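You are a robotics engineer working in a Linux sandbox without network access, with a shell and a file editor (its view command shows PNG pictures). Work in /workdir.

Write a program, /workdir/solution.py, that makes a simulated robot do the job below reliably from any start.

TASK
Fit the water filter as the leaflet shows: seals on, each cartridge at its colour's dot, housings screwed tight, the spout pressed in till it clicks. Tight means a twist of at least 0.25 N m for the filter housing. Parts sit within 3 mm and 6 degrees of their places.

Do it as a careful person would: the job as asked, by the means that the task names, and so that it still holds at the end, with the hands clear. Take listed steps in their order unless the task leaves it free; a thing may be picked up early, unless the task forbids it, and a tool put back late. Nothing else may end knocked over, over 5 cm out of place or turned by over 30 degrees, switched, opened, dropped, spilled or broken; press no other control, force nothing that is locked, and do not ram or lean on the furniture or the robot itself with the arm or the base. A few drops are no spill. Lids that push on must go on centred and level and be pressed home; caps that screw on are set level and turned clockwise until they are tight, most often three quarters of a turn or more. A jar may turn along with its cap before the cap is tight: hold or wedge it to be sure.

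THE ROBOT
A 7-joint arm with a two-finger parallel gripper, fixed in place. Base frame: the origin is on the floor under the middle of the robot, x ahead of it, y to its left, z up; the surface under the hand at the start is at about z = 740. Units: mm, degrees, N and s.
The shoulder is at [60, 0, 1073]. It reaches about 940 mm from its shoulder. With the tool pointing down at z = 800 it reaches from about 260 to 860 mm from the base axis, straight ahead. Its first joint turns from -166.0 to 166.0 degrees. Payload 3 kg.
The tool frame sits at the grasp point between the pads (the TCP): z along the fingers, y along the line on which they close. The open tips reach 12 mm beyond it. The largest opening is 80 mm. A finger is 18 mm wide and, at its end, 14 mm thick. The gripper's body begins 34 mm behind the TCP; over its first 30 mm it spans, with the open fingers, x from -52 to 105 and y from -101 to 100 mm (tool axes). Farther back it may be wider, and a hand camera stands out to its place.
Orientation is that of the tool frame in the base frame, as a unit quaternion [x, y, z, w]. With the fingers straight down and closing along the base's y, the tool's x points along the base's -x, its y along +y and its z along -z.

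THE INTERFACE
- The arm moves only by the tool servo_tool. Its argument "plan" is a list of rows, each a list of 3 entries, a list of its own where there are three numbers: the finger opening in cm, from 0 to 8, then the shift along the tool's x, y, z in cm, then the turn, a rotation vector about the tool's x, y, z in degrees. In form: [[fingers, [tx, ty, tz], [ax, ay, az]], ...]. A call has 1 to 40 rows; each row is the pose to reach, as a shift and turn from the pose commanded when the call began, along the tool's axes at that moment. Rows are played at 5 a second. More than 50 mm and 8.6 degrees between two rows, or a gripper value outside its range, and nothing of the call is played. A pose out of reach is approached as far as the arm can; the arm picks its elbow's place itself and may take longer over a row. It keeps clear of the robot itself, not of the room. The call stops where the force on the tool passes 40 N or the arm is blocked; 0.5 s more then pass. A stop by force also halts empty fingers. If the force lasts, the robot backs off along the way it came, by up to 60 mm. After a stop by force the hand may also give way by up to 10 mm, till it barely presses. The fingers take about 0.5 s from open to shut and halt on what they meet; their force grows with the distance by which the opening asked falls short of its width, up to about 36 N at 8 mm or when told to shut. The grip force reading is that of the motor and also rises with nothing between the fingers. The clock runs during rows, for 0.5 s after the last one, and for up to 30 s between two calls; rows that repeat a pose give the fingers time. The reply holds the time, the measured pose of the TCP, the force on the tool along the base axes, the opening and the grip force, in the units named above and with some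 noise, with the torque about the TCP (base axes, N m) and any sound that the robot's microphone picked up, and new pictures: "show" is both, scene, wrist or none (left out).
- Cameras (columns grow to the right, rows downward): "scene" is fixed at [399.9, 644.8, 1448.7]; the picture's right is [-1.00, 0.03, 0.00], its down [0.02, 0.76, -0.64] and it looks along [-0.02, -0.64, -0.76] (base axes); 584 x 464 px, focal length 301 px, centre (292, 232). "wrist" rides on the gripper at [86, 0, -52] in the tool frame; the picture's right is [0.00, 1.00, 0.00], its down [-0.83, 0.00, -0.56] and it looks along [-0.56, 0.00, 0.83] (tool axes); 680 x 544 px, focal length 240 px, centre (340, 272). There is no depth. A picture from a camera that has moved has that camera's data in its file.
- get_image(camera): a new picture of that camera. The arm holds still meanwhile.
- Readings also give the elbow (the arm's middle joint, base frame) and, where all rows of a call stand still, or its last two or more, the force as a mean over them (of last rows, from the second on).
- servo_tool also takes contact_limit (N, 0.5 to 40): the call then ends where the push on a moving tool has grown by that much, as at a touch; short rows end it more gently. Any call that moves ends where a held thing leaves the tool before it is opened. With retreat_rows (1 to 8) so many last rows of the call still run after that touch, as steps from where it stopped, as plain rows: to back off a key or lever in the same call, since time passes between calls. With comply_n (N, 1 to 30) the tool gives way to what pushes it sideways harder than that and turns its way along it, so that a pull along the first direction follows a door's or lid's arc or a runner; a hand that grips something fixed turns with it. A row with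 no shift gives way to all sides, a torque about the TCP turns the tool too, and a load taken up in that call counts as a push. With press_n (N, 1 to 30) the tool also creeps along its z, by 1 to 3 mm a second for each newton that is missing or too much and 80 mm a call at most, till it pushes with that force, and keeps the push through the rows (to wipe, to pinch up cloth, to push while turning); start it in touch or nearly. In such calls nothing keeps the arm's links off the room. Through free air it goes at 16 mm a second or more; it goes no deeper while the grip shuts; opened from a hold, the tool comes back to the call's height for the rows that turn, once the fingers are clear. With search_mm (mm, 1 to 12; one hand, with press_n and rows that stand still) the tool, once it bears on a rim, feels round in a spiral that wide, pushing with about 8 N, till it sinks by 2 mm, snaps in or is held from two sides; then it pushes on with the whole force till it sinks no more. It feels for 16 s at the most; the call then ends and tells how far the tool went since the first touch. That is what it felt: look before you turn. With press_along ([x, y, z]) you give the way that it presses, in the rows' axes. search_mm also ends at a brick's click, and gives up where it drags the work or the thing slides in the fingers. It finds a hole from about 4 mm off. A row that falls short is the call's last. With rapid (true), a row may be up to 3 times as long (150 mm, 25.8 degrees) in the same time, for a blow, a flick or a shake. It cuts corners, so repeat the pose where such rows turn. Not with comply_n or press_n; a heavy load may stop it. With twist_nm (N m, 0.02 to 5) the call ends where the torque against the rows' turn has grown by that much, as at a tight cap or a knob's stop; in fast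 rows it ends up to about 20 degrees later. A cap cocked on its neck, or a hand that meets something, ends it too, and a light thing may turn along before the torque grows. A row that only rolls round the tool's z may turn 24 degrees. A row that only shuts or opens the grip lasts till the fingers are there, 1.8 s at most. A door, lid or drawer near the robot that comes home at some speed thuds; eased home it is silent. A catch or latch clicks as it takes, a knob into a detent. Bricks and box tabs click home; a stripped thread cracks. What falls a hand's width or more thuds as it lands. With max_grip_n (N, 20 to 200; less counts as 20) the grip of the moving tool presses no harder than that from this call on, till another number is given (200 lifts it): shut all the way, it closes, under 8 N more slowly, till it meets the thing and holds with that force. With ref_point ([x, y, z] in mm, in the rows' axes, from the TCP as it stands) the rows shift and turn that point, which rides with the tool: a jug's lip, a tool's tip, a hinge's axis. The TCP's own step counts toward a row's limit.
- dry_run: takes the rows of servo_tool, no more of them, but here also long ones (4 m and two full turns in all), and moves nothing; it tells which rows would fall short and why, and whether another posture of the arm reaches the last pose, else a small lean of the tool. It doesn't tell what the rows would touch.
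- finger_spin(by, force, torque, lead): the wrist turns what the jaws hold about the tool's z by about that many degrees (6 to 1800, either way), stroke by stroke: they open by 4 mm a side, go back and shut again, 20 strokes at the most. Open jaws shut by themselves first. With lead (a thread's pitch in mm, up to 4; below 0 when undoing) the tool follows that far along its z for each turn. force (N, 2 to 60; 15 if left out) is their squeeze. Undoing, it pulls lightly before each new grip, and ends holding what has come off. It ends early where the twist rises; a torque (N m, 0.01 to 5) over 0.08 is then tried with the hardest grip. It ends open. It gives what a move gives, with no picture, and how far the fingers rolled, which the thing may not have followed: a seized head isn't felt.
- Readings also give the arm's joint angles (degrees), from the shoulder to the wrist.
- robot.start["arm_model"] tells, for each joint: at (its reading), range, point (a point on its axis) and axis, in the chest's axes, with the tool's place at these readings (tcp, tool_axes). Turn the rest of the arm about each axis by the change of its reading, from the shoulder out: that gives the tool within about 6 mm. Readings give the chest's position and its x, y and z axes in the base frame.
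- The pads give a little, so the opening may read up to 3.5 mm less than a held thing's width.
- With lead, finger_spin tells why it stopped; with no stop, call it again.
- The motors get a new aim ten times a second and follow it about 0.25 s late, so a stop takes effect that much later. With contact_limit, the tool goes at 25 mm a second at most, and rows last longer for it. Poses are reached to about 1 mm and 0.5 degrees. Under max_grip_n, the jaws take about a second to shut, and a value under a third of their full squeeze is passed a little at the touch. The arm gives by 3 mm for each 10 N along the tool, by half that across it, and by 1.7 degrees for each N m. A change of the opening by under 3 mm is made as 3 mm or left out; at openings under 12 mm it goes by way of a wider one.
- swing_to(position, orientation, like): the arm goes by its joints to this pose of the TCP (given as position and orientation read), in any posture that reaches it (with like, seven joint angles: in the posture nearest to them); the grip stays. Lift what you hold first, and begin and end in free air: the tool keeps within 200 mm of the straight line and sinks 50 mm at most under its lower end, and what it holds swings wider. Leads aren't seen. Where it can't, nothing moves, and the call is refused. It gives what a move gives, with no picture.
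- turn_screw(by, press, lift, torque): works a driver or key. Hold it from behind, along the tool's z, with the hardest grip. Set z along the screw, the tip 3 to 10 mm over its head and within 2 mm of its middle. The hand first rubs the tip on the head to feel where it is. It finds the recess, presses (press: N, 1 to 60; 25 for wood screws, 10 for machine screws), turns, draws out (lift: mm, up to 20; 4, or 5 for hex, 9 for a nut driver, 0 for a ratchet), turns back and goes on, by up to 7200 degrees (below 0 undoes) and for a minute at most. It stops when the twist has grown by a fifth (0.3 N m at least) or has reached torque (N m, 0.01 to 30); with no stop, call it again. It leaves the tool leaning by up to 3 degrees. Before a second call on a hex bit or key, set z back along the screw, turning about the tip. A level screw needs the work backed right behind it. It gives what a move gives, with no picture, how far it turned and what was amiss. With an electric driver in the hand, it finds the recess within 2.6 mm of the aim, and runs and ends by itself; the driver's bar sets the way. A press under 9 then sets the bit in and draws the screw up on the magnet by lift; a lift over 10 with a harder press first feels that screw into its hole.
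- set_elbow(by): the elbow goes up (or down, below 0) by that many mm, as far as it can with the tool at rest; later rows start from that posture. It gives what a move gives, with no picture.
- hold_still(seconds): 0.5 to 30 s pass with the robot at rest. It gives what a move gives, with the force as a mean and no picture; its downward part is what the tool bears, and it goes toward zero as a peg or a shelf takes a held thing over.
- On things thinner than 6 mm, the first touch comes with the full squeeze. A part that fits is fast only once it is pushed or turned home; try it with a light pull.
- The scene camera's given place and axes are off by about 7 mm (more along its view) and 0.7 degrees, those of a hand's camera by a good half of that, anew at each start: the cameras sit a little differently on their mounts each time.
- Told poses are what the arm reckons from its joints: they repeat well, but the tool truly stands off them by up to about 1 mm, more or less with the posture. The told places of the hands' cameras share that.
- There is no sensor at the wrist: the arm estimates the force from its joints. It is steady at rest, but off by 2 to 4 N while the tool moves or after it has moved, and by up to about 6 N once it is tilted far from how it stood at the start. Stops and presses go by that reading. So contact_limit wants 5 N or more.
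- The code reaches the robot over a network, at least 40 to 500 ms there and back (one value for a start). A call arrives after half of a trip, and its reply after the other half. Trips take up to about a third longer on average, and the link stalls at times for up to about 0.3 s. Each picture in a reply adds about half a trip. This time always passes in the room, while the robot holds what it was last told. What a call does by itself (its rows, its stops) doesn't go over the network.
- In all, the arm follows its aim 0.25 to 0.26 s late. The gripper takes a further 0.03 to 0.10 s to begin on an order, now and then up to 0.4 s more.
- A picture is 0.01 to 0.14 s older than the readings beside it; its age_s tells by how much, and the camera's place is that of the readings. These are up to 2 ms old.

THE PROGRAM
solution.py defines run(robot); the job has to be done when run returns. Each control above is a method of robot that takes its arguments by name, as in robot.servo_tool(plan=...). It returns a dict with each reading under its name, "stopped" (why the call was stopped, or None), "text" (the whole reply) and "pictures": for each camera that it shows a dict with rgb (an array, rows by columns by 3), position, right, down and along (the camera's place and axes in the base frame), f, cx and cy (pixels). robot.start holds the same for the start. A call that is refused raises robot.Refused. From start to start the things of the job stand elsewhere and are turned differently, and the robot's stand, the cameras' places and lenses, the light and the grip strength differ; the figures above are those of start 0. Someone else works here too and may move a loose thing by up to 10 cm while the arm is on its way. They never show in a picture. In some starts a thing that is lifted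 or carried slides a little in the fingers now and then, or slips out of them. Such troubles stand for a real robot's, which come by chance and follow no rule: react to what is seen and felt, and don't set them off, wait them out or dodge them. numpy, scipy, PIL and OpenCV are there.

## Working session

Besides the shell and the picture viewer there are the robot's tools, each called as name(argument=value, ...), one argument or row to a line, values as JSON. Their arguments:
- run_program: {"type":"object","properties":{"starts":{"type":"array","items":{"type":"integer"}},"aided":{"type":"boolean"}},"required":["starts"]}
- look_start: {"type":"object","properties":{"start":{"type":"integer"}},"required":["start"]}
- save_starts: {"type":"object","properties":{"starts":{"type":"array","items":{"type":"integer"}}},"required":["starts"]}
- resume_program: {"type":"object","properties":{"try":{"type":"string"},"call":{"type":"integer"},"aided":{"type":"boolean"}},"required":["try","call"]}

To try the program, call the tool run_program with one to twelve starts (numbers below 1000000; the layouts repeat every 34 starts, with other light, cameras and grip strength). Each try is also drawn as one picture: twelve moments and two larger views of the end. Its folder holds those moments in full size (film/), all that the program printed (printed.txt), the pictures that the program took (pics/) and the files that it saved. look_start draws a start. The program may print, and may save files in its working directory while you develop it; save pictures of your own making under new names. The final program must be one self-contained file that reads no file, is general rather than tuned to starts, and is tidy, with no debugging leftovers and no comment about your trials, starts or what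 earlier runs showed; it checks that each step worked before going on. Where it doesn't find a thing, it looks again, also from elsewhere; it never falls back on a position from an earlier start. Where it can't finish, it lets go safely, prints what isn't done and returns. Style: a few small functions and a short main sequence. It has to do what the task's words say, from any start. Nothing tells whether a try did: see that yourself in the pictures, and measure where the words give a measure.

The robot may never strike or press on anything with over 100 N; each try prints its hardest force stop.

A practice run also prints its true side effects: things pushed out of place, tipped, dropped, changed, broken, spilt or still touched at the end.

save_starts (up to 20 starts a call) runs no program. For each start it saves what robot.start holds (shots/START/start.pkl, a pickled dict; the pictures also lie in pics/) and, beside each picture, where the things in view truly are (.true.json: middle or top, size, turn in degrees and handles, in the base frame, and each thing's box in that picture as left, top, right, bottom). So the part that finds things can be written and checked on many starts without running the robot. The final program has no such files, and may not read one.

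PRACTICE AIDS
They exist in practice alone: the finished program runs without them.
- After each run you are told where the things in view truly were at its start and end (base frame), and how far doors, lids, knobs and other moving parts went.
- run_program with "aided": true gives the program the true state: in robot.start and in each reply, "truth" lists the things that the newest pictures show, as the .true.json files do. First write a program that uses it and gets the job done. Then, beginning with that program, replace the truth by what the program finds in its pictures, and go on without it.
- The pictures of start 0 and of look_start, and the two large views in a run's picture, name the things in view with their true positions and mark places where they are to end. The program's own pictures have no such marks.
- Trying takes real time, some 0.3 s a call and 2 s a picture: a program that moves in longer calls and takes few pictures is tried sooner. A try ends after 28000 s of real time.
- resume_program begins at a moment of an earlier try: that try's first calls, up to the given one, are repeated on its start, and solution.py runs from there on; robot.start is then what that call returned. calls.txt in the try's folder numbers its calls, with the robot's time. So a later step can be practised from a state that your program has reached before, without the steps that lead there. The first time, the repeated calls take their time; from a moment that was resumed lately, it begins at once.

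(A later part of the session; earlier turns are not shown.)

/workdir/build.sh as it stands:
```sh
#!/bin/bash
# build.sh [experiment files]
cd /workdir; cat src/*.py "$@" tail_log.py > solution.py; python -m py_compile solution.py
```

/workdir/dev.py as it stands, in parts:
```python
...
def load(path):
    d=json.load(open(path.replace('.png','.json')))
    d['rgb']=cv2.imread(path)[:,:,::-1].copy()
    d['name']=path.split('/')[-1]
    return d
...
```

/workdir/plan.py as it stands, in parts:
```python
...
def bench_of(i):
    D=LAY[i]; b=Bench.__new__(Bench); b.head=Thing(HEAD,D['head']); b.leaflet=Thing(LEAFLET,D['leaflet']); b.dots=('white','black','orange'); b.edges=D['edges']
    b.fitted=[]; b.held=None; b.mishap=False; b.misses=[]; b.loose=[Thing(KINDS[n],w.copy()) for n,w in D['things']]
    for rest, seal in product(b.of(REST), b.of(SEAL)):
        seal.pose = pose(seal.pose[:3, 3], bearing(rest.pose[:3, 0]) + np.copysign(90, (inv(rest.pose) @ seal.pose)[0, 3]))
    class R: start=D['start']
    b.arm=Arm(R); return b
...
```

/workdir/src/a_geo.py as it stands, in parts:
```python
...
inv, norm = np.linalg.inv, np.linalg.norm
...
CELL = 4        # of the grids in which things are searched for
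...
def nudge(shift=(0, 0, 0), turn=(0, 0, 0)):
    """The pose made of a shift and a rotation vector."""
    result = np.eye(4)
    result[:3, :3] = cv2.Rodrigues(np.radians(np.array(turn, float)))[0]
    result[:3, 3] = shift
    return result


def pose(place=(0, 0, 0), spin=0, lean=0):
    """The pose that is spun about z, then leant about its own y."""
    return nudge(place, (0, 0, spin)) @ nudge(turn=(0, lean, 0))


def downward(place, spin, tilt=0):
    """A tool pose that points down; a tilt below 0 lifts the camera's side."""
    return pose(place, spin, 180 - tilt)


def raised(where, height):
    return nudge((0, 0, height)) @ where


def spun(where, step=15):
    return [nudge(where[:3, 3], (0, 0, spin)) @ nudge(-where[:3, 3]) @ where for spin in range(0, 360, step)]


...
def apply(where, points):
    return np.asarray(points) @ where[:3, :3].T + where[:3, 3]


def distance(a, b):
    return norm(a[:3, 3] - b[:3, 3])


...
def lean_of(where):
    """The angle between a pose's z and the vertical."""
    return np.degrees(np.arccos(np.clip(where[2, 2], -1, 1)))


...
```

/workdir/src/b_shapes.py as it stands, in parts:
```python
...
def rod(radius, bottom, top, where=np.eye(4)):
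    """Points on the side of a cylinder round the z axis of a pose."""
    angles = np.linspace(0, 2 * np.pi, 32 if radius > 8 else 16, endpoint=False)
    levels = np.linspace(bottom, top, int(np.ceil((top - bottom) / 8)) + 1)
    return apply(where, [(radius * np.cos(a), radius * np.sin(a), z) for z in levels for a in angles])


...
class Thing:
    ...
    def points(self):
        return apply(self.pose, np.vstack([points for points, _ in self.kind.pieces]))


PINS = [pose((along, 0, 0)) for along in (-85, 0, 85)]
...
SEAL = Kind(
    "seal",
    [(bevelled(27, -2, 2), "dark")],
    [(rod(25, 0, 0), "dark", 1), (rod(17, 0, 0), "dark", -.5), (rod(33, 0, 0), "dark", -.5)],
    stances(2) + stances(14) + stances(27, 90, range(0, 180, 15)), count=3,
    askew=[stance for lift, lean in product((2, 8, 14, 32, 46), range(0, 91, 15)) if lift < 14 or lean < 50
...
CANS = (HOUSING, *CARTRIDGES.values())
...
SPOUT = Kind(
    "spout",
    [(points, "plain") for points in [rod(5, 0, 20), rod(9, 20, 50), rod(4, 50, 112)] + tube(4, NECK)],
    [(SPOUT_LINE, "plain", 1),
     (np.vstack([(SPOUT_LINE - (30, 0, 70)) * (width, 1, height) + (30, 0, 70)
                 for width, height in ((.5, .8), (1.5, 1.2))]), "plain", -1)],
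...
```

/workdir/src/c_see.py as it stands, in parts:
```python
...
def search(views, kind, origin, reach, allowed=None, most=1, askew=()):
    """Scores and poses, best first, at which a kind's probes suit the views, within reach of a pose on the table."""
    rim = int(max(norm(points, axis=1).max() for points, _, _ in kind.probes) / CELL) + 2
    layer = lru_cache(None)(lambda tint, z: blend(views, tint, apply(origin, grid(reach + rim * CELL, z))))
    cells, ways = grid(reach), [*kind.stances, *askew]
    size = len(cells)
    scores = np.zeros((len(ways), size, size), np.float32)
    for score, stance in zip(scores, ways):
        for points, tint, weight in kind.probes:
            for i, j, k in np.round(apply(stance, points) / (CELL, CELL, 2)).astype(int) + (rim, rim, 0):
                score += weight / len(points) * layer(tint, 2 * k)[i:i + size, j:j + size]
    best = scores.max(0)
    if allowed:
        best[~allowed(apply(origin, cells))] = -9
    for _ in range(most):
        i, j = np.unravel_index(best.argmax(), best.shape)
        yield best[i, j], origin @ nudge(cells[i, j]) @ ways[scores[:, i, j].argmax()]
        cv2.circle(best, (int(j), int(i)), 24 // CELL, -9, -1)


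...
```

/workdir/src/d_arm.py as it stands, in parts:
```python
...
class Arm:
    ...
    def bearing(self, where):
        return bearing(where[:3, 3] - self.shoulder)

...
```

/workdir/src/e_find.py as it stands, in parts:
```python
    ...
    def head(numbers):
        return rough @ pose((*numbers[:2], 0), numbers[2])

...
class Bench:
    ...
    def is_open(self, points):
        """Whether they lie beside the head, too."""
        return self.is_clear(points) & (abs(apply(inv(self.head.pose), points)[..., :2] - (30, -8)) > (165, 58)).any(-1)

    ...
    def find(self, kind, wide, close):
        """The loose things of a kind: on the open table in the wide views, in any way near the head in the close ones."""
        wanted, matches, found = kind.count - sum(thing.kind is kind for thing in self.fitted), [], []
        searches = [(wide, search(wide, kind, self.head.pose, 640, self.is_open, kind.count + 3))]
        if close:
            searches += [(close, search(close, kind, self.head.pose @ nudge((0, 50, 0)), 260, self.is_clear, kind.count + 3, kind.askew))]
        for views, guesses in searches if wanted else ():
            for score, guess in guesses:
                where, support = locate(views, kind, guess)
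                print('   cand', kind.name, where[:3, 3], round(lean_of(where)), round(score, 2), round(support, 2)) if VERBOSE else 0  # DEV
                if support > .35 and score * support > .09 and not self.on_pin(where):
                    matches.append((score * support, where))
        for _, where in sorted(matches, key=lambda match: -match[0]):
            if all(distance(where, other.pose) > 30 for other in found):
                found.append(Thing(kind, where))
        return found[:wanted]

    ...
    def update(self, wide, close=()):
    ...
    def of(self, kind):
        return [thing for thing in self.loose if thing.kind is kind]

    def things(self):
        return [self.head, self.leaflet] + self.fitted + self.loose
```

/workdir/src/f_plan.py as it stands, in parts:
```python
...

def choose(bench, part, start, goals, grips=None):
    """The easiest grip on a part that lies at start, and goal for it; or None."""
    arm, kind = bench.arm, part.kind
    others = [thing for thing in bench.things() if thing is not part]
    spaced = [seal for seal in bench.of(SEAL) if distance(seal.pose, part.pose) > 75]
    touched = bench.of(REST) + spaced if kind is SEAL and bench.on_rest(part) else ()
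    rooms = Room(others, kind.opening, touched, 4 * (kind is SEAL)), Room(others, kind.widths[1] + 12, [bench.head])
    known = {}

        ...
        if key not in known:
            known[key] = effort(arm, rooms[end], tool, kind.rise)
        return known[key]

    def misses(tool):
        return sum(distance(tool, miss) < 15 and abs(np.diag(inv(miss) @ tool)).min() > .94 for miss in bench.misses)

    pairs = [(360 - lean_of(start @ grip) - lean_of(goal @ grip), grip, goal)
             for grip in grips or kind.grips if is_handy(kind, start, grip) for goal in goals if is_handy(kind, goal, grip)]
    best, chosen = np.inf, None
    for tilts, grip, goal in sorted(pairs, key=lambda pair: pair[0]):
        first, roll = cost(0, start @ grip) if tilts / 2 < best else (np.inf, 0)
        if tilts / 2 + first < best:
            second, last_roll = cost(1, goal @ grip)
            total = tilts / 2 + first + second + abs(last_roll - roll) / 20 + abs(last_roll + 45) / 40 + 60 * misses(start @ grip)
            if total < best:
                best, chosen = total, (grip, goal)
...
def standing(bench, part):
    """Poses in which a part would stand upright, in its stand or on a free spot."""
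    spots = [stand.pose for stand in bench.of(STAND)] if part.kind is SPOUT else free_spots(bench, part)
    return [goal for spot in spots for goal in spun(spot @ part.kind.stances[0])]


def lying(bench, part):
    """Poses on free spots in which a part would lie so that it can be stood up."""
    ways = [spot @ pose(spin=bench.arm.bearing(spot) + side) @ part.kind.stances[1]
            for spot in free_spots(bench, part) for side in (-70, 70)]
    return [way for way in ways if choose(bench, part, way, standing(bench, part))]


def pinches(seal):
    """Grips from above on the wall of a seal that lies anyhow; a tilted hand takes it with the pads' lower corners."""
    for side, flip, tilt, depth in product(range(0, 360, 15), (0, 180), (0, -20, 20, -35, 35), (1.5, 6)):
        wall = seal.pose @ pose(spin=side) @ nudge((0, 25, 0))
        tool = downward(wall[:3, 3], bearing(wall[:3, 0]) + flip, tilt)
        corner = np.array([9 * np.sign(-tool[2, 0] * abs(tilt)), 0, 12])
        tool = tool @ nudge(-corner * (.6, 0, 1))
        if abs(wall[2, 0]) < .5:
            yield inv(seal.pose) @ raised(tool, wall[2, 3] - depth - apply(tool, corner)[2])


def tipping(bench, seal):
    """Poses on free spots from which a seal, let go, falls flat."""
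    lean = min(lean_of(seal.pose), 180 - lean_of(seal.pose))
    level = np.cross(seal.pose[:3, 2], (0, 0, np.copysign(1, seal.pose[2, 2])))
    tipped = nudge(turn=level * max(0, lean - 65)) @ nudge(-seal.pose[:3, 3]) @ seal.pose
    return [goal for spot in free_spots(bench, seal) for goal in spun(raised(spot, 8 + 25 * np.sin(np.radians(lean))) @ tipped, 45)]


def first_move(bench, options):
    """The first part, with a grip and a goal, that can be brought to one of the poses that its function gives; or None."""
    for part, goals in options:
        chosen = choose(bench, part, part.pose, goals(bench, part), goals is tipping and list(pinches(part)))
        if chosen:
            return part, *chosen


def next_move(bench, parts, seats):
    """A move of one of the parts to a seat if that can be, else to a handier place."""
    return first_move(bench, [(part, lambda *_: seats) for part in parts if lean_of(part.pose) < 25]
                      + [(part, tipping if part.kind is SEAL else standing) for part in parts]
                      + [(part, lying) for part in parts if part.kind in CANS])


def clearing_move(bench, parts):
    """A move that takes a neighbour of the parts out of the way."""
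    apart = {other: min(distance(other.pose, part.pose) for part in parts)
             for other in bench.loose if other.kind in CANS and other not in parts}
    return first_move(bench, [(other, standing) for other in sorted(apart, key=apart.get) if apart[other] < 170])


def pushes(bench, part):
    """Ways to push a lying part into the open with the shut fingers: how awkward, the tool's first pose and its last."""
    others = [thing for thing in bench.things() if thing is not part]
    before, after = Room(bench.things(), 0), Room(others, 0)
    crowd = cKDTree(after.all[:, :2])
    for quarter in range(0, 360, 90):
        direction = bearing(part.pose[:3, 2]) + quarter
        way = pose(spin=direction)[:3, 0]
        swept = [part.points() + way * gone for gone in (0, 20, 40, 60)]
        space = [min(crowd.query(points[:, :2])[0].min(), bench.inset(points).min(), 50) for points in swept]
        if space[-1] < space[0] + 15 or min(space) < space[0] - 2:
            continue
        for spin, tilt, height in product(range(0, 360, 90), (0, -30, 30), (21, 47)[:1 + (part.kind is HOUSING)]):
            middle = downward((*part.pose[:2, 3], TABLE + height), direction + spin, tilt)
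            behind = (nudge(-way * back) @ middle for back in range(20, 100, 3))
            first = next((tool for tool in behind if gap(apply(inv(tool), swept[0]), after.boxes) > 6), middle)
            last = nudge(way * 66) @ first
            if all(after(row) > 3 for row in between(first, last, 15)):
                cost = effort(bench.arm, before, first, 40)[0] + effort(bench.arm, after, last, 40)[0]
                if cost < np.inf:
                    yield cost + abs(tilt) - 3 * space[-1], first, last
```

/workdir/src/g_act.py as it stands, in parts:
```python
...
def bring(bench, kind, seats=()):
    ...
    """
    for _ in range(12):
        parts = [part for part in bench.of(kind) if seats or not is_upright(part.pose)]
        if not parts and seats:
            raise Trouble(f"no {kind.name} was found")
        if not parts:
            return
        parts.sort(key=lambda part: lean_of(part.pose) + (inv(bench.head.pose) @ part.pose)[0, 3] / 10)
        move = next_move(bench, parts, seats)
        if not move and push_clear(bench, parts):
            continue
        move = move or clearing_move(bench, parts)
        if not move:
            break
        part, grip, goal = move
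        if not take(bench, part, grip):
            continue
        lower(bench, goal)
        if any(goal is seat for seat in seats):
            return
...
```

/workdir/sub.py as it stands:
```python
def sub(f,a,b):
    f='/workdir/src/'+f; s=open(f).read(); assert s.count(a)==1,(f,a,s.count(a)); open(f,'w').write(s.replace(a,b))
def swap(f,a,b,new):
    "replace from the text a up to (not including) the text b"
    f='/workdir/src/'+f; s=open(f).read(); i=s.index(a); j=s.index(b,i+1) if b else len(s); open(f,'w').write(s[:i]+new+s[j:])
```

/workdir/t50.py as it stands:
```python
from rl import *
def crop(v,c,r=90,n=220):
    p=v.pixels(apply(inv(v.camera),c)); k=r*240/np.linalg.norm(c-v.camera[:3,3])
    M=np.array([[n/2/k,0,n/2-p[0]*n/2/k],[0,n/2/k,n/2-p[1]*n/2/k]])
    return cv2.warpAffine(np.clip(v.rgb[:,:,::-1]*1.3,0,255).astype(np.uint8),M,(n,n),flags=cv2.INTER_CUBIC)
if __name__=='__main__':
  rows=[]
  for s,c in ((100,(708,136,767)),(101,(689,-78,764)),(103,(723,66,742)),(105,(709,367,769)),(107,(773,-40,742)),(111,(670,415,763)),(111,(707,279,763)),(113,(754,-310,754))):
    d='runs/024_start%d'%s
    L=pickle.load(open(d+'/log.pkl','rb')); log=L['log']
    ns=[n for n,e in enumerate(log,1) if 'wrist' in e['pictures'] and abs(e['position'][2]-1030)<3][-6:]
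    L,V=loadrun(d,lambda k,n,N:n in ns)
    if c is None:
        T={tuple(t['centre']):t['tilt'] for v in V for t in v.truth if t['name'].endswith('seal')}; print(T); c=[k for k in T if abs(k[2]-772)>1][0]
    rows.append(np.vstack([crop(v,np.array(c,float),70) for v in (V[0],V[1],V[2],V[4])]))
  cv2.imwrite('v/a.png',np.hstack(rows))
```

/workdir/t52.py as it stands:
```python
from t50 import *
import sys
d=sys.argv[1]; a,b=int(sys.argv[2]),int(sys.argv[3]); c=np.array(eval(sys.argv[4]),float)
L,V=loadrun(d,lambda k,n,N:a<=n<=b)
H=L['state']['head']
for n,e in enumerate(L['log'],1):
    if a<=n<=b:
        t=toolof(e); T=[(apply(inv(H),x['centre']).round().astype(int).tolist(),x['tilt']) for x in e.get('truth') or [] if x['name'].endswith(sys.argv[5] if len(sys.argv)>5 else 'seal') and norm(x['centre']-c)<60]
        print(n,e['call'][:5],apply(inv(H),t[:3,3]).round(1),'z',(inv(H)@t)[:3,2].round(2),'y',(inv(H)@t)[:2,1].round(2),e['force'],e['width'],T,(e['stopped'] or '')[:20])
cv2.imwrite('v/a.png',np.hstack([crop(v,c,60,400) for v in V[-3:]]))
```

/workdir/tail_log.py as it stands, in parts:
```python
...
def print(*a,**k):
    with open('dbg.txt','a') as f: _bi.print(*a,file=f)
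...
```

View /workdir/v/a.png

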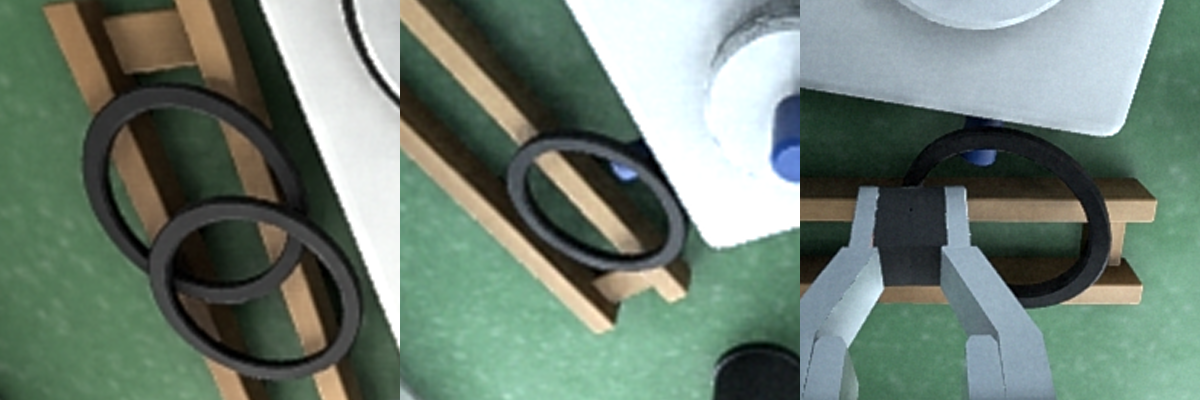

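```bash
cd /workdir; cat > t59.py <<'E'
import sys,glob,pickle,numpy as np
from scipy.spatial.transform import Rotation as R
rows=[]
for d in sorted(glob.glob('runs/0[12]*')):
    try: L=pickle.load(open(d+'/log.pkl','rb'))['log']
    except Exception: continue
    cur=None
    for n,e in enumerate(L,1):
        if e['call']!='servo_tool': continue
        p=np.array(e['position']); M=R.from_quat(e['orientation']).as_matrix(); op=e['args']['plan'][-1][0]
        T=[t for t in e.get('truth') or [] if t['name'].endswith('seal') and np.linalg.norm(t['centre']-p)<32]
        if op==0 and 3<e['width']<7 and T:
            t=T[0]; r=p-t['centre']
            if t['tilt']<5: cur=dict(d=d[5:],ang=(np.degrees(np.arctan2(M[1,1],M[0,1]))-t['yaw'])%180,tilt=np.degrees(np.arccos(-M[2,2])),w=e['width'],r=np.hypot(*r[:2]),n=n)
        elif cur and 0<op<3 and n+1<len(L):
            f=L[n]; q=np.array(f['position'])
            T=[t for t in f.get('truth') or [] if t['name'].endswith('seal') and np.linalg.norm((t['centre']-q)[:2])<35]
            if T and op in(1.2,) : cur.update(z=T[0]['centre'][2],f=f['force'][2]); rows.append(cur)
            cur=None
        elif op>3: cur=None
print(len(rows))
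for r in sorted(rows,key=lambda r:r['ang']):
    bad=r['z']>786 or r['f']<-6
    print('%s%.0f/%.0f/%.1f'%('**'+r['d'] +':' if bad else '',r['ang'],r['tilt'],r['w']),end=' ')
E
python t59.py; echo; cat x_stick.py | head -40; grep -h "side\|stuck" runs/01[89]*/dbg.txt | head -30
```

```text
304
0/0/5.4 0/10/5.6 0/0/5.0 0/0/5.4 0/10/5.4 **019_start0:0/2/5.0 1/10/5.6 1/0/5.1 1/5/5.4 1/10/5.4 1/0/5.3 1/5/5.3 1/10/5.4 1/18/5.8 1/5/5.5 1/0/5.6 1/0/5.4 1/0/5.4 2/1/5.8 2/0/5.3 2/0/5.4 2/11/5.4 2/10/5.8 2/10/5.8 2/1/5.4 2/5/5.6 2/0/5.8 2/10/5.8 2/13/5.4 3/0/5.4 3/0/5.4 3/0/5.4 3/0/5.4 4/11/5.8 4/2/5.4 4/10/5.8 4/1/5.4 4/0/5.4 4/0/5.4 4/0/5.4 5/0/5.4 5/13/5.8 9/nan/5.3 9/0/5.4 9/0/5.6 9/0/5.4 10/0/5.4 10/0/5.6 10/0/5.6 10/0/5.2 **026_start5:10/0/5.4 10/0/5.3 10/0/5.3 11/0/5.2 11/0/5.4 11/10/5.5 11/0/5.5 11/0/5.4 11/0/5.4 12/0/5.2 12/1/5.3 12/0/5.2 12/0/5.5 12/0/5.2 12/0/5.5 12/0/5.5 13/0/5.5 14/0/5.3 15/1/5.5 32/0/5.4 33/0/5.4 33/0/5.4 34/0/5.3 34/0/5.4 34/0/5.4 38/25/4.3 38/0/5.4 43/0/5.4 45/25/5.0 48/25/4.3 51/0/5.4 54/0/5.4 56/0/5.4 57/0/5.2 58/0/5.4 59/25/5.0 60/1/5.4 67/25/4.3 73/15/5.4 76/0/5.4 79/0/5.4 81/25/3.7 83/0/5.4 83/25/4.7 83/15/5.1 84/0/5.4 88/25/4.3 90/0/5.0 90/0/5.1 91/15/5.0 94/0/5.4 97/25/4.7 99/9/5.4 100/25/4.0 100/25/5.4 101/0/5.4 101/25/3.4 103/0/5.4 104/9/5.4 104/15/5.0 109/0/5.4 109/0/5.4 110/0/5.4 110/0/5.4 110/15/5.4 111/0/5.4 114/0/5.4 115/9/5.4 117/24/4.3 117/25/5.0 117/15/4.3 118/9/5.4 120/25/5.1 121/25/4.1 122/15/5.4 122/0/5.4 123/0/5.4 124/0/5.4 124/0/5.4 125/0/5.4 125/25/4.7 126/0/5.4 127/0/5.4 127/25/3.6 129/0/5.4 134/9/5.4 135/25/5.1 135/0/5.0 135/0/5.0 137/10/5.4 137/15/5.0 137/9/5.4 138/0/5.4 139/25/4.4 140/0/5.4 141/1/5.4 141/9/5.4 142/0/5.4 142/25/4.0 143/0/5.4 143/0/5.8 144/15/5.4 144/0/5.4 144/nan/5.4 144/0/5.4 144/0/5.4 145/0/5.4 145/25/4.7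 145/0/5.4 145/0/5.4 145/25/5.0 146/0/5.3 146/0/5.2 146/9/5.4 146/0/5.3 146/0/5.2 146/nan/5.3 146/0/5.4 147/0/5.4 147/0/5.4 147/0/5.4 147/0/5.4 147/0/5.4 147/0/5.4 147/0/5.4 147/0/5.4 147/0/5.4 147/0/5.2 147/0/5.2 148/0/5.4 148/0/5.4 148/9/5.4 150/0/5.8 150/0/5.8 151/0/5.4 151/0/5.4 151/0/5.4 151/15/5.8 152/0/5.4 152/9/5.4 154/25/4.4 154/15/4.3 155/25/5.1 155/0/5.4 156/0/5.3 158/0/5.2 158/0/5.0 158/9/5.0 158/15/5.2 158/10/5.0 158/0/5.4 158/15/5.1 159/0/5.4 159/10/5.4 160/0/5.4 160/0/5.4 160/0/5.8 161/0/5.4 162/0/5.4 162/9/5.4 163/0/5.4 163/0/5.4 164/25/4.2 164/0/5.4 164/0/5.4 164/25/4.3 165/0/5.4 166/25/4.8 166/9/5.4 166/25/5.0 166/0/5.4 166/25/4.2 167/25/4.0 167/25/5.0 167/0/5.5 167/25/3.7 168/0/5.4 168/15/3.9 168/0/5.4 168/25/4.3 169/0/5.5 169/0/5.8 169/10/5.4 169/0/5.4 169/15/4.7 170/25/5.1 170/0/5.4 170/25/5.0 170/10/5.4 170/0/5.8 170/25/4.7 170/0/5.4 170/15/5.1 171/9/5.4 171/10/5.7 171/0/5.3 171/10/5.4 171/15/4.3 171/0/5.5 171/0/5.4 172/0/5.4 172/25/3.8 172/10/5.8 172/0/5.4 172/0/5.4 174/nan/5.5 174/15/5.4 174/25/4.1 174/25/4.7 175/0/5.4 175/15/5.8 175/0/5.4 176/11/5.8 176/0/5.4 176/0/5.8 177/25/5.4 177/15/5.4 177/0/5.4 177/5/5.6 177/3/5.4 177/6/5.4 177/0/5.4 177/7/5.4 177/15/5.4 178/0/5.8 178/0/5.3 178/0/5.4 178/0/5.8 178/25/4.7 178/10/5.6 178/5/5.5 178/0/5.8 178/10/5.8 178/0/5.5 178/15/4.7 178/5/5.8 178/5/5.6 178/2/5.4 179/0/5.4 179/0/5.5 179/2/5.5 179/5/5.6 179/1/5.4 179/2/5.5 179/10/5.5 179/nan/5.4 **019_start9:179/15/5.5 179/0/5.6 180/0/5.1 180/0/5.2 **017_start0:180/0/5.4 **017_start6:180/0/5.4 180/0/5.4 180/0/5.4 

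def experiment(robot):
    arm = Arm(robot)
    def seals(): return [t for t in arm.reply['truth'] if t['name'].endswith('seal')]
    c0 = np.mean([t['centre'] for t in seals()], 0)
    arm.look_from(downward(arm.polar(bearing(c0 - arm.shoulder), 620, 1000), bearing(c0 - arm.shoulder)))
    rest = [t for t in arm.reply['truth'] if t['name'].endswith('rest')][0]
    c0 = np.array(rest['centre'], float)
    def ring(): return min(seals(), key=lambda t: norm(np.array(t['centre'])[:2] - c0[:2]))
    spin = min((rest['yaw'] + 90, rest['yaw'] - 90), key=lambda s: pose(spin=s)[:3, 0] @ c0)
    arm.opening = 20
    arm.hover(pose(ring()['centre'], spin) @ nudge((0, 24.5, 0)) @ downward((0, 0, 60), 0))
    arm.look()
    rng = np.random.default_rng(int(abs(c0[1])))
    for cycle, (tilt, deep) in product(range(12), [(0, 3), (0, 1), (15, 3), (25, 3), (25, 5)]):
        c = np.array(ring()['centre'], float); c[2] = 754
        t = np.radians(tilt)
        grip = nudge((0, 24.5, 0)) @ downward((0, 0, 12 * np.cos(t) + 9 * np.sin(t) - deep), 0, -tilt)
        tool = pose(c, spin) @ grip
        arm.opening = 20
        arm.move(raised(tool, 15), tool); arm.settle(tool)
        arm.jaws(0, max_grip_n=20); w = arm.width
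        arm.play([raised(tool, 10), raised(tool, 20)] + [raised(tool, 20)] * 2)
        r1 = ring(); rel = apply(inv(pose(c, spin)), r1['centre'])
        down = pose(c + (*(c0[:2] - c[:2]).clip(-1, 1), 0), spin + rng.uniform(2, 9)) @ grip
        back = raised(down, 5)
        arm.play([raised(tool, 10), back, back])
        arm.opening = 12
        out = nudge((arm.tool[:3, 3] - c) * (1, 1, 0) / 8) @ arm.tool
        arm.play([out] * 4 + [raised(out, 8), raised(out, 16)])
        r2 = ring()
        print('  cyc', tilt, deep, 'w', w, 'lifted', r1['centre'][2] - 754, r1['tilt'], 'after', r2['centre'][2] - 754, r2['tilt'], 'rel', *rel[:2].round(1))
        if r2['centre'][2] > 760:
            for k in range(3):
                arm.feel(raised(nudge((0, 0, down[2, 3] - out[2, 3])) @ out, -2.5 - k))
                arm.move(raised(out, 16)); print('  remedy', k, ring()['centre'][2] - 754)
                if ring()['centre'][2] < 760: break
            else: return
        if abs(ring()['centre'][2] - 754) > 1: return
   #423 servo_tool [ 801.9 -143.3  856.3] 9.0 stopped in row 10: it sank and bears again, or is held from two sides; the commanded pose  /workdir/t59.py:14: RuntimeWarning: invalid value encountered in arccos
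  if t['tilt']<5: cur=dict(d=d[5:],ang=(np.degrees(np.arctan2(M[1,1],M[0,1]))-t['yaw'])%180,tilt=np.degrees(np.arccos(-M[2,2])),w=e['width'],r=np.hypot(*r[:2]),n=n)
```

```bash
cd /workdir; export OMP_NUM_THREADS=1 OPENBLAS_NUM_THREADS=1; grep -A3 "#489" runs/026_start10/dbg.txt | cut -c1-120; grep -h DROPPED runs/02[456]*/dbg.txt | python -c "
import sys
S=set()
for l in sys.stdin:
    for c,t in eval(l.split('DROPPED')[1]):
        if not (t==0 and c[2] in (13,14,31,32)): S.add((c,t))
print(len(S),sorted(S))"; python - <<'E'
import pickle
L=pickle.load(open('/workdir/runs/026_start10/log.pkl','rb'))['log']
for n in range(486,494): e=L[n-1]; print(n,e['position'],e['width'],e['grip_force'],e['args']['plan'][-1][0],[(t['centre'],t['yaw']) for t in e['truth'] if t['name'].endswith('seal')])
E
```

```text
   #489 servo_tool [412.  314.7 752.3] 19.4 stopped in row 10: the force on the tool changed by as much as was asked; th
A try failed: the grip on the seal reads 0.0 mm
   spout in stand 0.83 T[-0.2 -0.6  0.4] tilt 1/1 yaw 0.8
   loose [('sea', -35, 106, 0, 0), ('spo', 150, 91, 0, 0), ('sea', -71, -193, 2, 0), ('hou', 391, -74, 27, 91), ('hou', 
46 [((-166, 34, 2), 0), ((-132, 84, 2), 0), ((-128, 112, 13), 23), ((-124, 31, 23), 54), ((-119, 112, 10), 18), ((-114, 98, 13), 156), ((-114, 99, 13), 154), ((-114, 119, 11), 20), ((-111, 72, 17), 14), ((-109, 71, 17), 14), ((-108, 94, 9), 166), ((-107, 94, 9), 166), ((-106, -111, 55), 74), ((-106, 73, 13), 24), ((-104, 74, 18), 9), ((-97, 68, 16), 33), ((-92, 96, 14), 180), ((-92, 116, 14), 180), ((-91, -123, 2), 0), ((-83, 2, 32), 180), ((-76, 71, 29), 80), ((-71, -191, 2), 0), ((-63, 47, 30), 38), ((-52, 78, 17), 7), ((-35, 86, 2), 0), ((-23, -66, 91), 0), ((-14, 85, 16), 32), ((-2, 83, 17), 175), ((0, 0, 32), 180), ((0, 2,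 41), 20), ((11, 68, 23), 21), ((24, 84, 2), 0), ((26, 91, 2), 0), ((29, 103, 18), 169), ((38, 100, 11), 160), ((44, 112, 12), 23), ((54, 70, 27), 93), ((63, -100, 2), 0), ((67, 26, 41), 21), ((67, 50, 24), 57), ((68, 54, 21), 48), ((78, 108, 13), 155), ((84, 0, 40), 18), ((84, 1, 41), 20), ((85, 0, 40), 164), ((117, 80, 7), 170)]
486 [412.2, 315.2, 797.7] 27.5 0.0 2.0 [([445.0, 261.0, 742.0], -21.0), ([638.0, 189.0, 772.0], -91.0), ([639.0, 105.0, 772.0], -85.0)]
487 [412.4, 315.1, 797.6] 19.4 0.1 2.0 [([445.0, 261.0, 742.0], -21.0), ([638.0, 189.0, 772.0], -91.0), ([639.0, 105.0, 772.0], -85.0)]
488 [412.6, 313.3, 797.7] 19.4 0.0 2.0 [([445.0, 261.0, 742.0], -21.0), ([638.0, 189.0, 772.0], -91.0), ([639.0, 105.0, 772.0], -85.0)]
489 [412.0, 314.7, 752.3] 19.4 0.0 2.0 [([445.0, 261.0, 742.0], -21.0), ([638.0, 189.0, 772.0], -91.0), ([639.0, 105.0, 772.0], -85.0)]
490 [412.1, 314.8, 752.5] 0.0 0.0 0.0 [([445.0, 261.0, 742.0], -21.0), ([638.0, 189.0, 772.0], -91.0), ([639.0, 105.0, 772.0], -85.0)]
491 [412.1, 314.8, 752.4] 0.0 0.0 0.0 [([445.0, 261.0, 742.0], -21.0), ([638.0, 189.0, 772.0], -91.0), ([639.0, 105.0, 772.0], -85.0)]
492 [412.1, 314.8, 752.5] 0.0 0.1 0.0 [([445.0, 261.0, 742.0], -21.0), ([638.0, 189.0, 772.0], -91.0), ([639.0, 105.0, 772.0], -85.0)]
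493 [412.1, 314.8, 752.4] 15.9 0.0 1.6 [([445.0, 261.0, 742.0], -21.0), ([638.0, 189.0, 772.0], -91.0), ([639.0, 105.0, 772.0], -85.0)]
```

```bash
cd /workdir; export OMP_NUM_THREADS=1 OPENBLAS_NUM_THREADS=1; python - <<'E'
from sub import *
sub('f_plan.py','''    for side, flip, tilt, depth in product(range(0, 360, 15), (0, 180), (0, -20, 20, -35, 35), (1.5, 6)):
        wall = seal.pose @ pose(spin=side) @ nudge((0, 25, 0))
        tool = downward(wall[:3, 3], bearing(wall[:3, 0]) + flip, tilt)''','''    for skew, side, flip, tilt, depth in product(skews, range(0, 360, 15), (0, 180), (0, -20, 20, -35, 35, -50, 50), (1.5, 6)):
        wall = seal.pose @ pose(spin=side) @ nudge((0, 25, 0))
        tool = downward(wall[:3, 3], bearing(wall[:3, 0]) + flip + skew, tilt)''')
sub('f_plan.py','def pinches(seal):','skews = (0,)\ndef pinches(seal):')
E
cat > t60.py <<'E'
from plan import *
from multiprocessing import Pool
def one(k):
    rng=np.random.default_rng(k); i=k%34
    b=bench_of(i); s=b.of(SEAL)[0]; b.loose=[t for t in b.loose if t.kind is not SEAL]+[s]
    P=cKDTree(np.vstack([t.points() for t in b.things() if t is not s]))
    for _ in range(1000):
        z=rng.choice([2,2,2,2,32]); c=(rng.uniform(-170,200),rng.uniform(-100,190),z) if k else (117,80,7)
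        s.pose=b.head.pose@pose(c,0,0) if k else b.head.pose@pose(c,0,10)
        if k==0: b=bench_of(11); b.loose=[t for t in b.loose if t.kind is not SEAL]+[s]; s.pose=b.head.pose@pose(c,-135,10); break
        d=P.query(apply(s.pose,np.vstack([rod(r,1,1) for r in (25,15,5)])))[0].min()
        if (z==2 and 4<d<25 and b.is_open(s.pose[:3,3])) or (z==32 and 2.5<d<5 and -129<c[0]<189 and -60<c[1]<44): break
    seats=spun(raised(b.head.pose,49)); out=[]
    G=pinches.__globals__
    with contextlib.redirect_stdout(io.StringIO()):
      for sk in ((0,),(-25,25)):
        G['skews']=sk; t0=time.time(); m=next_move(b,[s],seats)
        out.append((m and ('seat' if any(m[2] is g for g in seats) else 'tip%d'%(180-lean_of(s.pose@m[1]))),round(time.time()-t0)))
        if m: break
    return k,np.round(c).astype(int).tolist(),out
with Pool(2) as p:
    R=p.map(one,range(100),1)
print(sum(r[2][0][0]=='seat' for r in R))
for r in R:
    if r[2][0][0]!='seat': print(r)
E
timeout 570 python t60.py
```

```text
75
(3, [88, -15, 32], [(None, 12), (None, 21)])
(14, [-111, -91, 2], [('tip35', 8)])
(15, [132, 0, 32], [(None, 9), ('tip0', 15)])
(18, [95, -19, 32], [(None, 11), (None, 21)])
(19, [1, 177, 2], [('tip20', 9)])
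(20, [-143, -85, 2], [('tip35', 5)])
(22, [91, 149, 2], [('tip0', 7)])
(25, [-170, -37, 2], [(None, 6), (None, 11)])
(28, [60, -95, 2], [('tip20', 9)])
(30, [68, 162, 2], [('tip35', 9)])
(31, [82, -6, 32], [(None, 9), (None, 18)])
(39, [-106, 11, 32], [('tip0', 10)])
(49, [-163, -59, 2], [(None, 6), (None, 13)])
(50, [-4, -4, 32], [(None, 10), (None, 20)])
(59, [-168, 182, 2], [(None, 6), (None, 11)])
(61, [-163, -94, 2], [(None, 7), ('tip0', 9)])
(64, [108, 146, 2], [(None, 9), ('tip35', 16)])
(67, [-170, -41, 2], [(None, 7), (None, 11)])
(72, [-165, 125, 2], [(None, 6), ('tip35', 11)])
(79, [-143, 168, 2], [('tip35', 6)])
(82, [-87, -11, 32], [(None, 10), (None, 18)])
(86, [3, -8, 32], [(None, 12), (None, 22)])
(90, [89, 149, 2], [('tip0', 6)])
(94, [142, 9, 32], [(None, 10), (None, 19)])
(98, [-65, 157, 2], [('tip19', 9)])
```

```bash
cd /workdir; export OMP_NUM_THREADS=1 OPENBLAS_NUM_THREADS=1; grep loose runs/026_start11/dbg.txt | tail -1; cat > t61.py <<'E'
from plan import *
b=bench_of(11); s=b.of(SEAL)[0]; b.loose=[t for t in b.loose if t.kind is not SEAL]+[s]
print([(t.kind.name[:4],apply(inv(b.head.pose),t.pose[:3,3]).round()) for t in b.loose])
seats=spun(raised(b.head.pose@PINS[0],49)); G=pinches.__globals__
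for spin in range(0,360,60):
  s.pose=b.head.pose@pose((117,80,6),spin,11); out=[]
  with contextlib.redirect_stdout(io.StringIO()):
      for sk in ((0,),(-25,25)):
        G['skews']=sk; t0=time.time(); m=next_move(b,[s],seats)
        out.append((m and ('seat' if any(m[2] is g for g in seats) else 'tip%d'%(180-lean_of(s.pose@m[1]))),round(time.time()-t0)))
        if m: break
  print(spin,out)
E
timeout 570 python t61.py; python t52.py runs/026_start11 540 558 "(666,-350,747)" >/dev/null
```

```text
   loose [('sea', -41, 110, 0, 0), ('spo', 152, 112, 0, 0), ('sea', 117, 80, 5, 12), ('hou', 350, -71, 27, 91), ('hou', 437, 89, 50, 0), ('hou', 158, -99, 27, 91), ('whi', -269, -68, 35, 0), ('bla', -190, 31, 35, 0), ('ora', -148, -177, 35, 0), ('spo', 152, 112, 7, 1)]
[('seal', array([-41., 109.,   0.])), ('spou', array([152., 114.,   0.])), ('spou', array([152., 114.,   7.])), ('whit', array([-270.,  -69.,   35.])), ('blac', array([-191.,   30.,   35.])), ('oran', array([-148., -177.,   35.])), ('hous', array([ 158., -100.,   27.])), ('hous', array([349., -70.,  27.])), ('hous', array([279.,  97.,  50.])), ('seal', array([-120.,   99.,   14.]))]
0 [(None, 10), ('tip0', 19)]
60 [(None, 10), (None, 20)]
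120 [(None, 10), (None, 20)]
180 [(None, 11), (None, 22)]
240 [(None, 11), (None, 20)]
300 [(None, 11), ('tip19', 21)]
```

View /workdir/v/a.png

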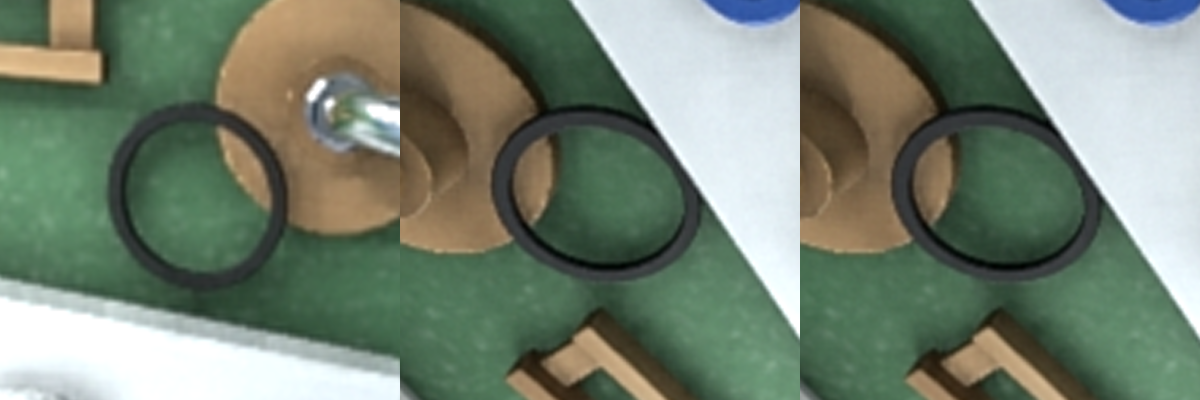

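```bash
cd /workdir; export OMP_NUM_THREADS=1 OPENBLAS_NUM_THREADS=1; python - <<'E'
from sub import *
swap('f_plan.py','skews = (0,)','def tipping(','''def pinches(seal, skews=(0,), rolls=(0,)):
    """Grips from above on the wall of a seal that lies anyhow; a tilted hand takes it with the pads' lower corners."""
    found, tilts = [], (0, -20, 20, -35, 35)
    for side, flip, skew, tilt, roll, depth in product(range(0, 360, 15), (0, 180), skews, tilts, rolls, (1.5, 6)):
        wall = seal.pose @ pose(spin=side) @ nudge((0, 25 - abs(skew) / 10, 0))
        tool = downward(wall[:3, 3], bearing(wall[:3, 0]) + flip + skew, tilt) @ nudge(turn=(roll, 0, 0))
        corner = np.array([9 * np.sign(-tool[2, 0] * abs(tilt)), 0, 12])
        tool = tool @ nudge(-corner * (.6, 0, 1))
        if abs(wall[2, 0]) < .5:
            found.append(inv(seal.pose) @ raised(tool, wall[2, 3] - depth - apply(tool, corner)[2]))
    return found


''')
swap('f_plan.py','def first_move(','def pushes(','''def moves(bench, parts, seats):
    """Parts with goals and grips, from the most wanted on: to a seat, to a handier place, a neighbour out of the way."""
    yield from ((part, seats, part.kind.grips) for part in parts if lean_of(part.pose) < 25)
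    yield from ((part, tipping(bench, part), pinches(part)) for part in parts if part.kind is SEAL)
    yield from ((part, standing(bench, part), part.kind.grips) for part in parts if part.kind is not SEAL)
    yield from ((part, lying(bench, part), part.kind.grips) for part in parts if part.kind in CANS)
    yield from ((part, tipping(bench, part), pinches(part, (-22, 0, 22), (-12, 0, 12))) for part in parts if part.kind is SEAL)


def clearing_moves(bench, parts):
    """The same for taking a neighbour of the parts out of the way."""
    apart = {other: min(distance(other.pose, part.pose) for part in parts)
             for other in bench.loose if other.kind in CANS and other not in parts}
    return ((other, standing(bench, other), other.kind.grips) for other in sorted(apart, key=apart.get) if apart[other] < 170)


def first_move(bench, options):
    """The first of these parts that can be moved, with its grip and its goal; or None."""
    for part, goals, grips in options:
        chosen = choose(bench, part, part.pose, goals, grips)
        if chosen:
            return part, *chosen


''')
sub('f_plan.py','''to a seat, to a handier place, a neighbour out of the way."""''','''to a seat, else to a handier place."""''')
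sub('f_plan.py','def choose(bench, part, start, goals, grips=None):','def choose(bench, part, start, goals, grips):')
sub('f_plan.py','for grip in grips or kind.grips if','for grip in grips if')
sub('f_plan.py','choose(bench, part, way, standing(bench, part))]','choose(bench, part, way, standing(bench, part), part.kind.grips)]')
sub('g_act.py','move = next_move(bench, parts, seats)','move = first_move(bench, moves(bench, parts, seats))')
sub('g_act.py','move = move or clearing_move(bench, parts)','move = move or first_move(bench, clearing_moves(bench, parts))')
sub('e_find.py','distance(where, other.pose) > 30 for','distance(where, other.pose) > (18 if kind is SEAL else 30) for')
sub('c_see.py','24 // CELL, -9','(16 if kind is SEAL else 24) // CELL, -9')
E
cat > t61.py <<'E'
from plan import *
from multiprocessing import Pool
b=bench_of(11); s=b.of(SEAL)[0]; b.loose=[t for t in b.loose if t.kind is not SEAL]+[s]
seats=spun(raised(b.head.pose@PINS[0],49))
def one(spin):
  s.pose=b.head.pose@pose((117,80,6),spin,11); t0=time.time()
  m=first_move(b,moves(b,[s],seats))
  print(spin,m and apply(inv(b.head.pose),(s.pose@m[1])[:3,3]),round(time.time()-t0))
with Pool(2) as p: p.map(one,(180,210,240,270))
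E
timeout 570 python t61.py
```

```text
180 None 65
240 None 76
210 None 66
   choose sea 55 12/12/141 12/12/142
270 [91.89 80.93 16.24] 81
```

```bash
cd /workdir; cat > x_cfg.py <<'E'
DROP_KIND = lambda kind: kind is SPOUT
DROP_MAX, DROP_FROM, DROP_ALL, DROP_STEPS = 1, .05, False, (3,)
E
./build.sh x_cfg.py x_drop.py
```

```text
(no output)
```

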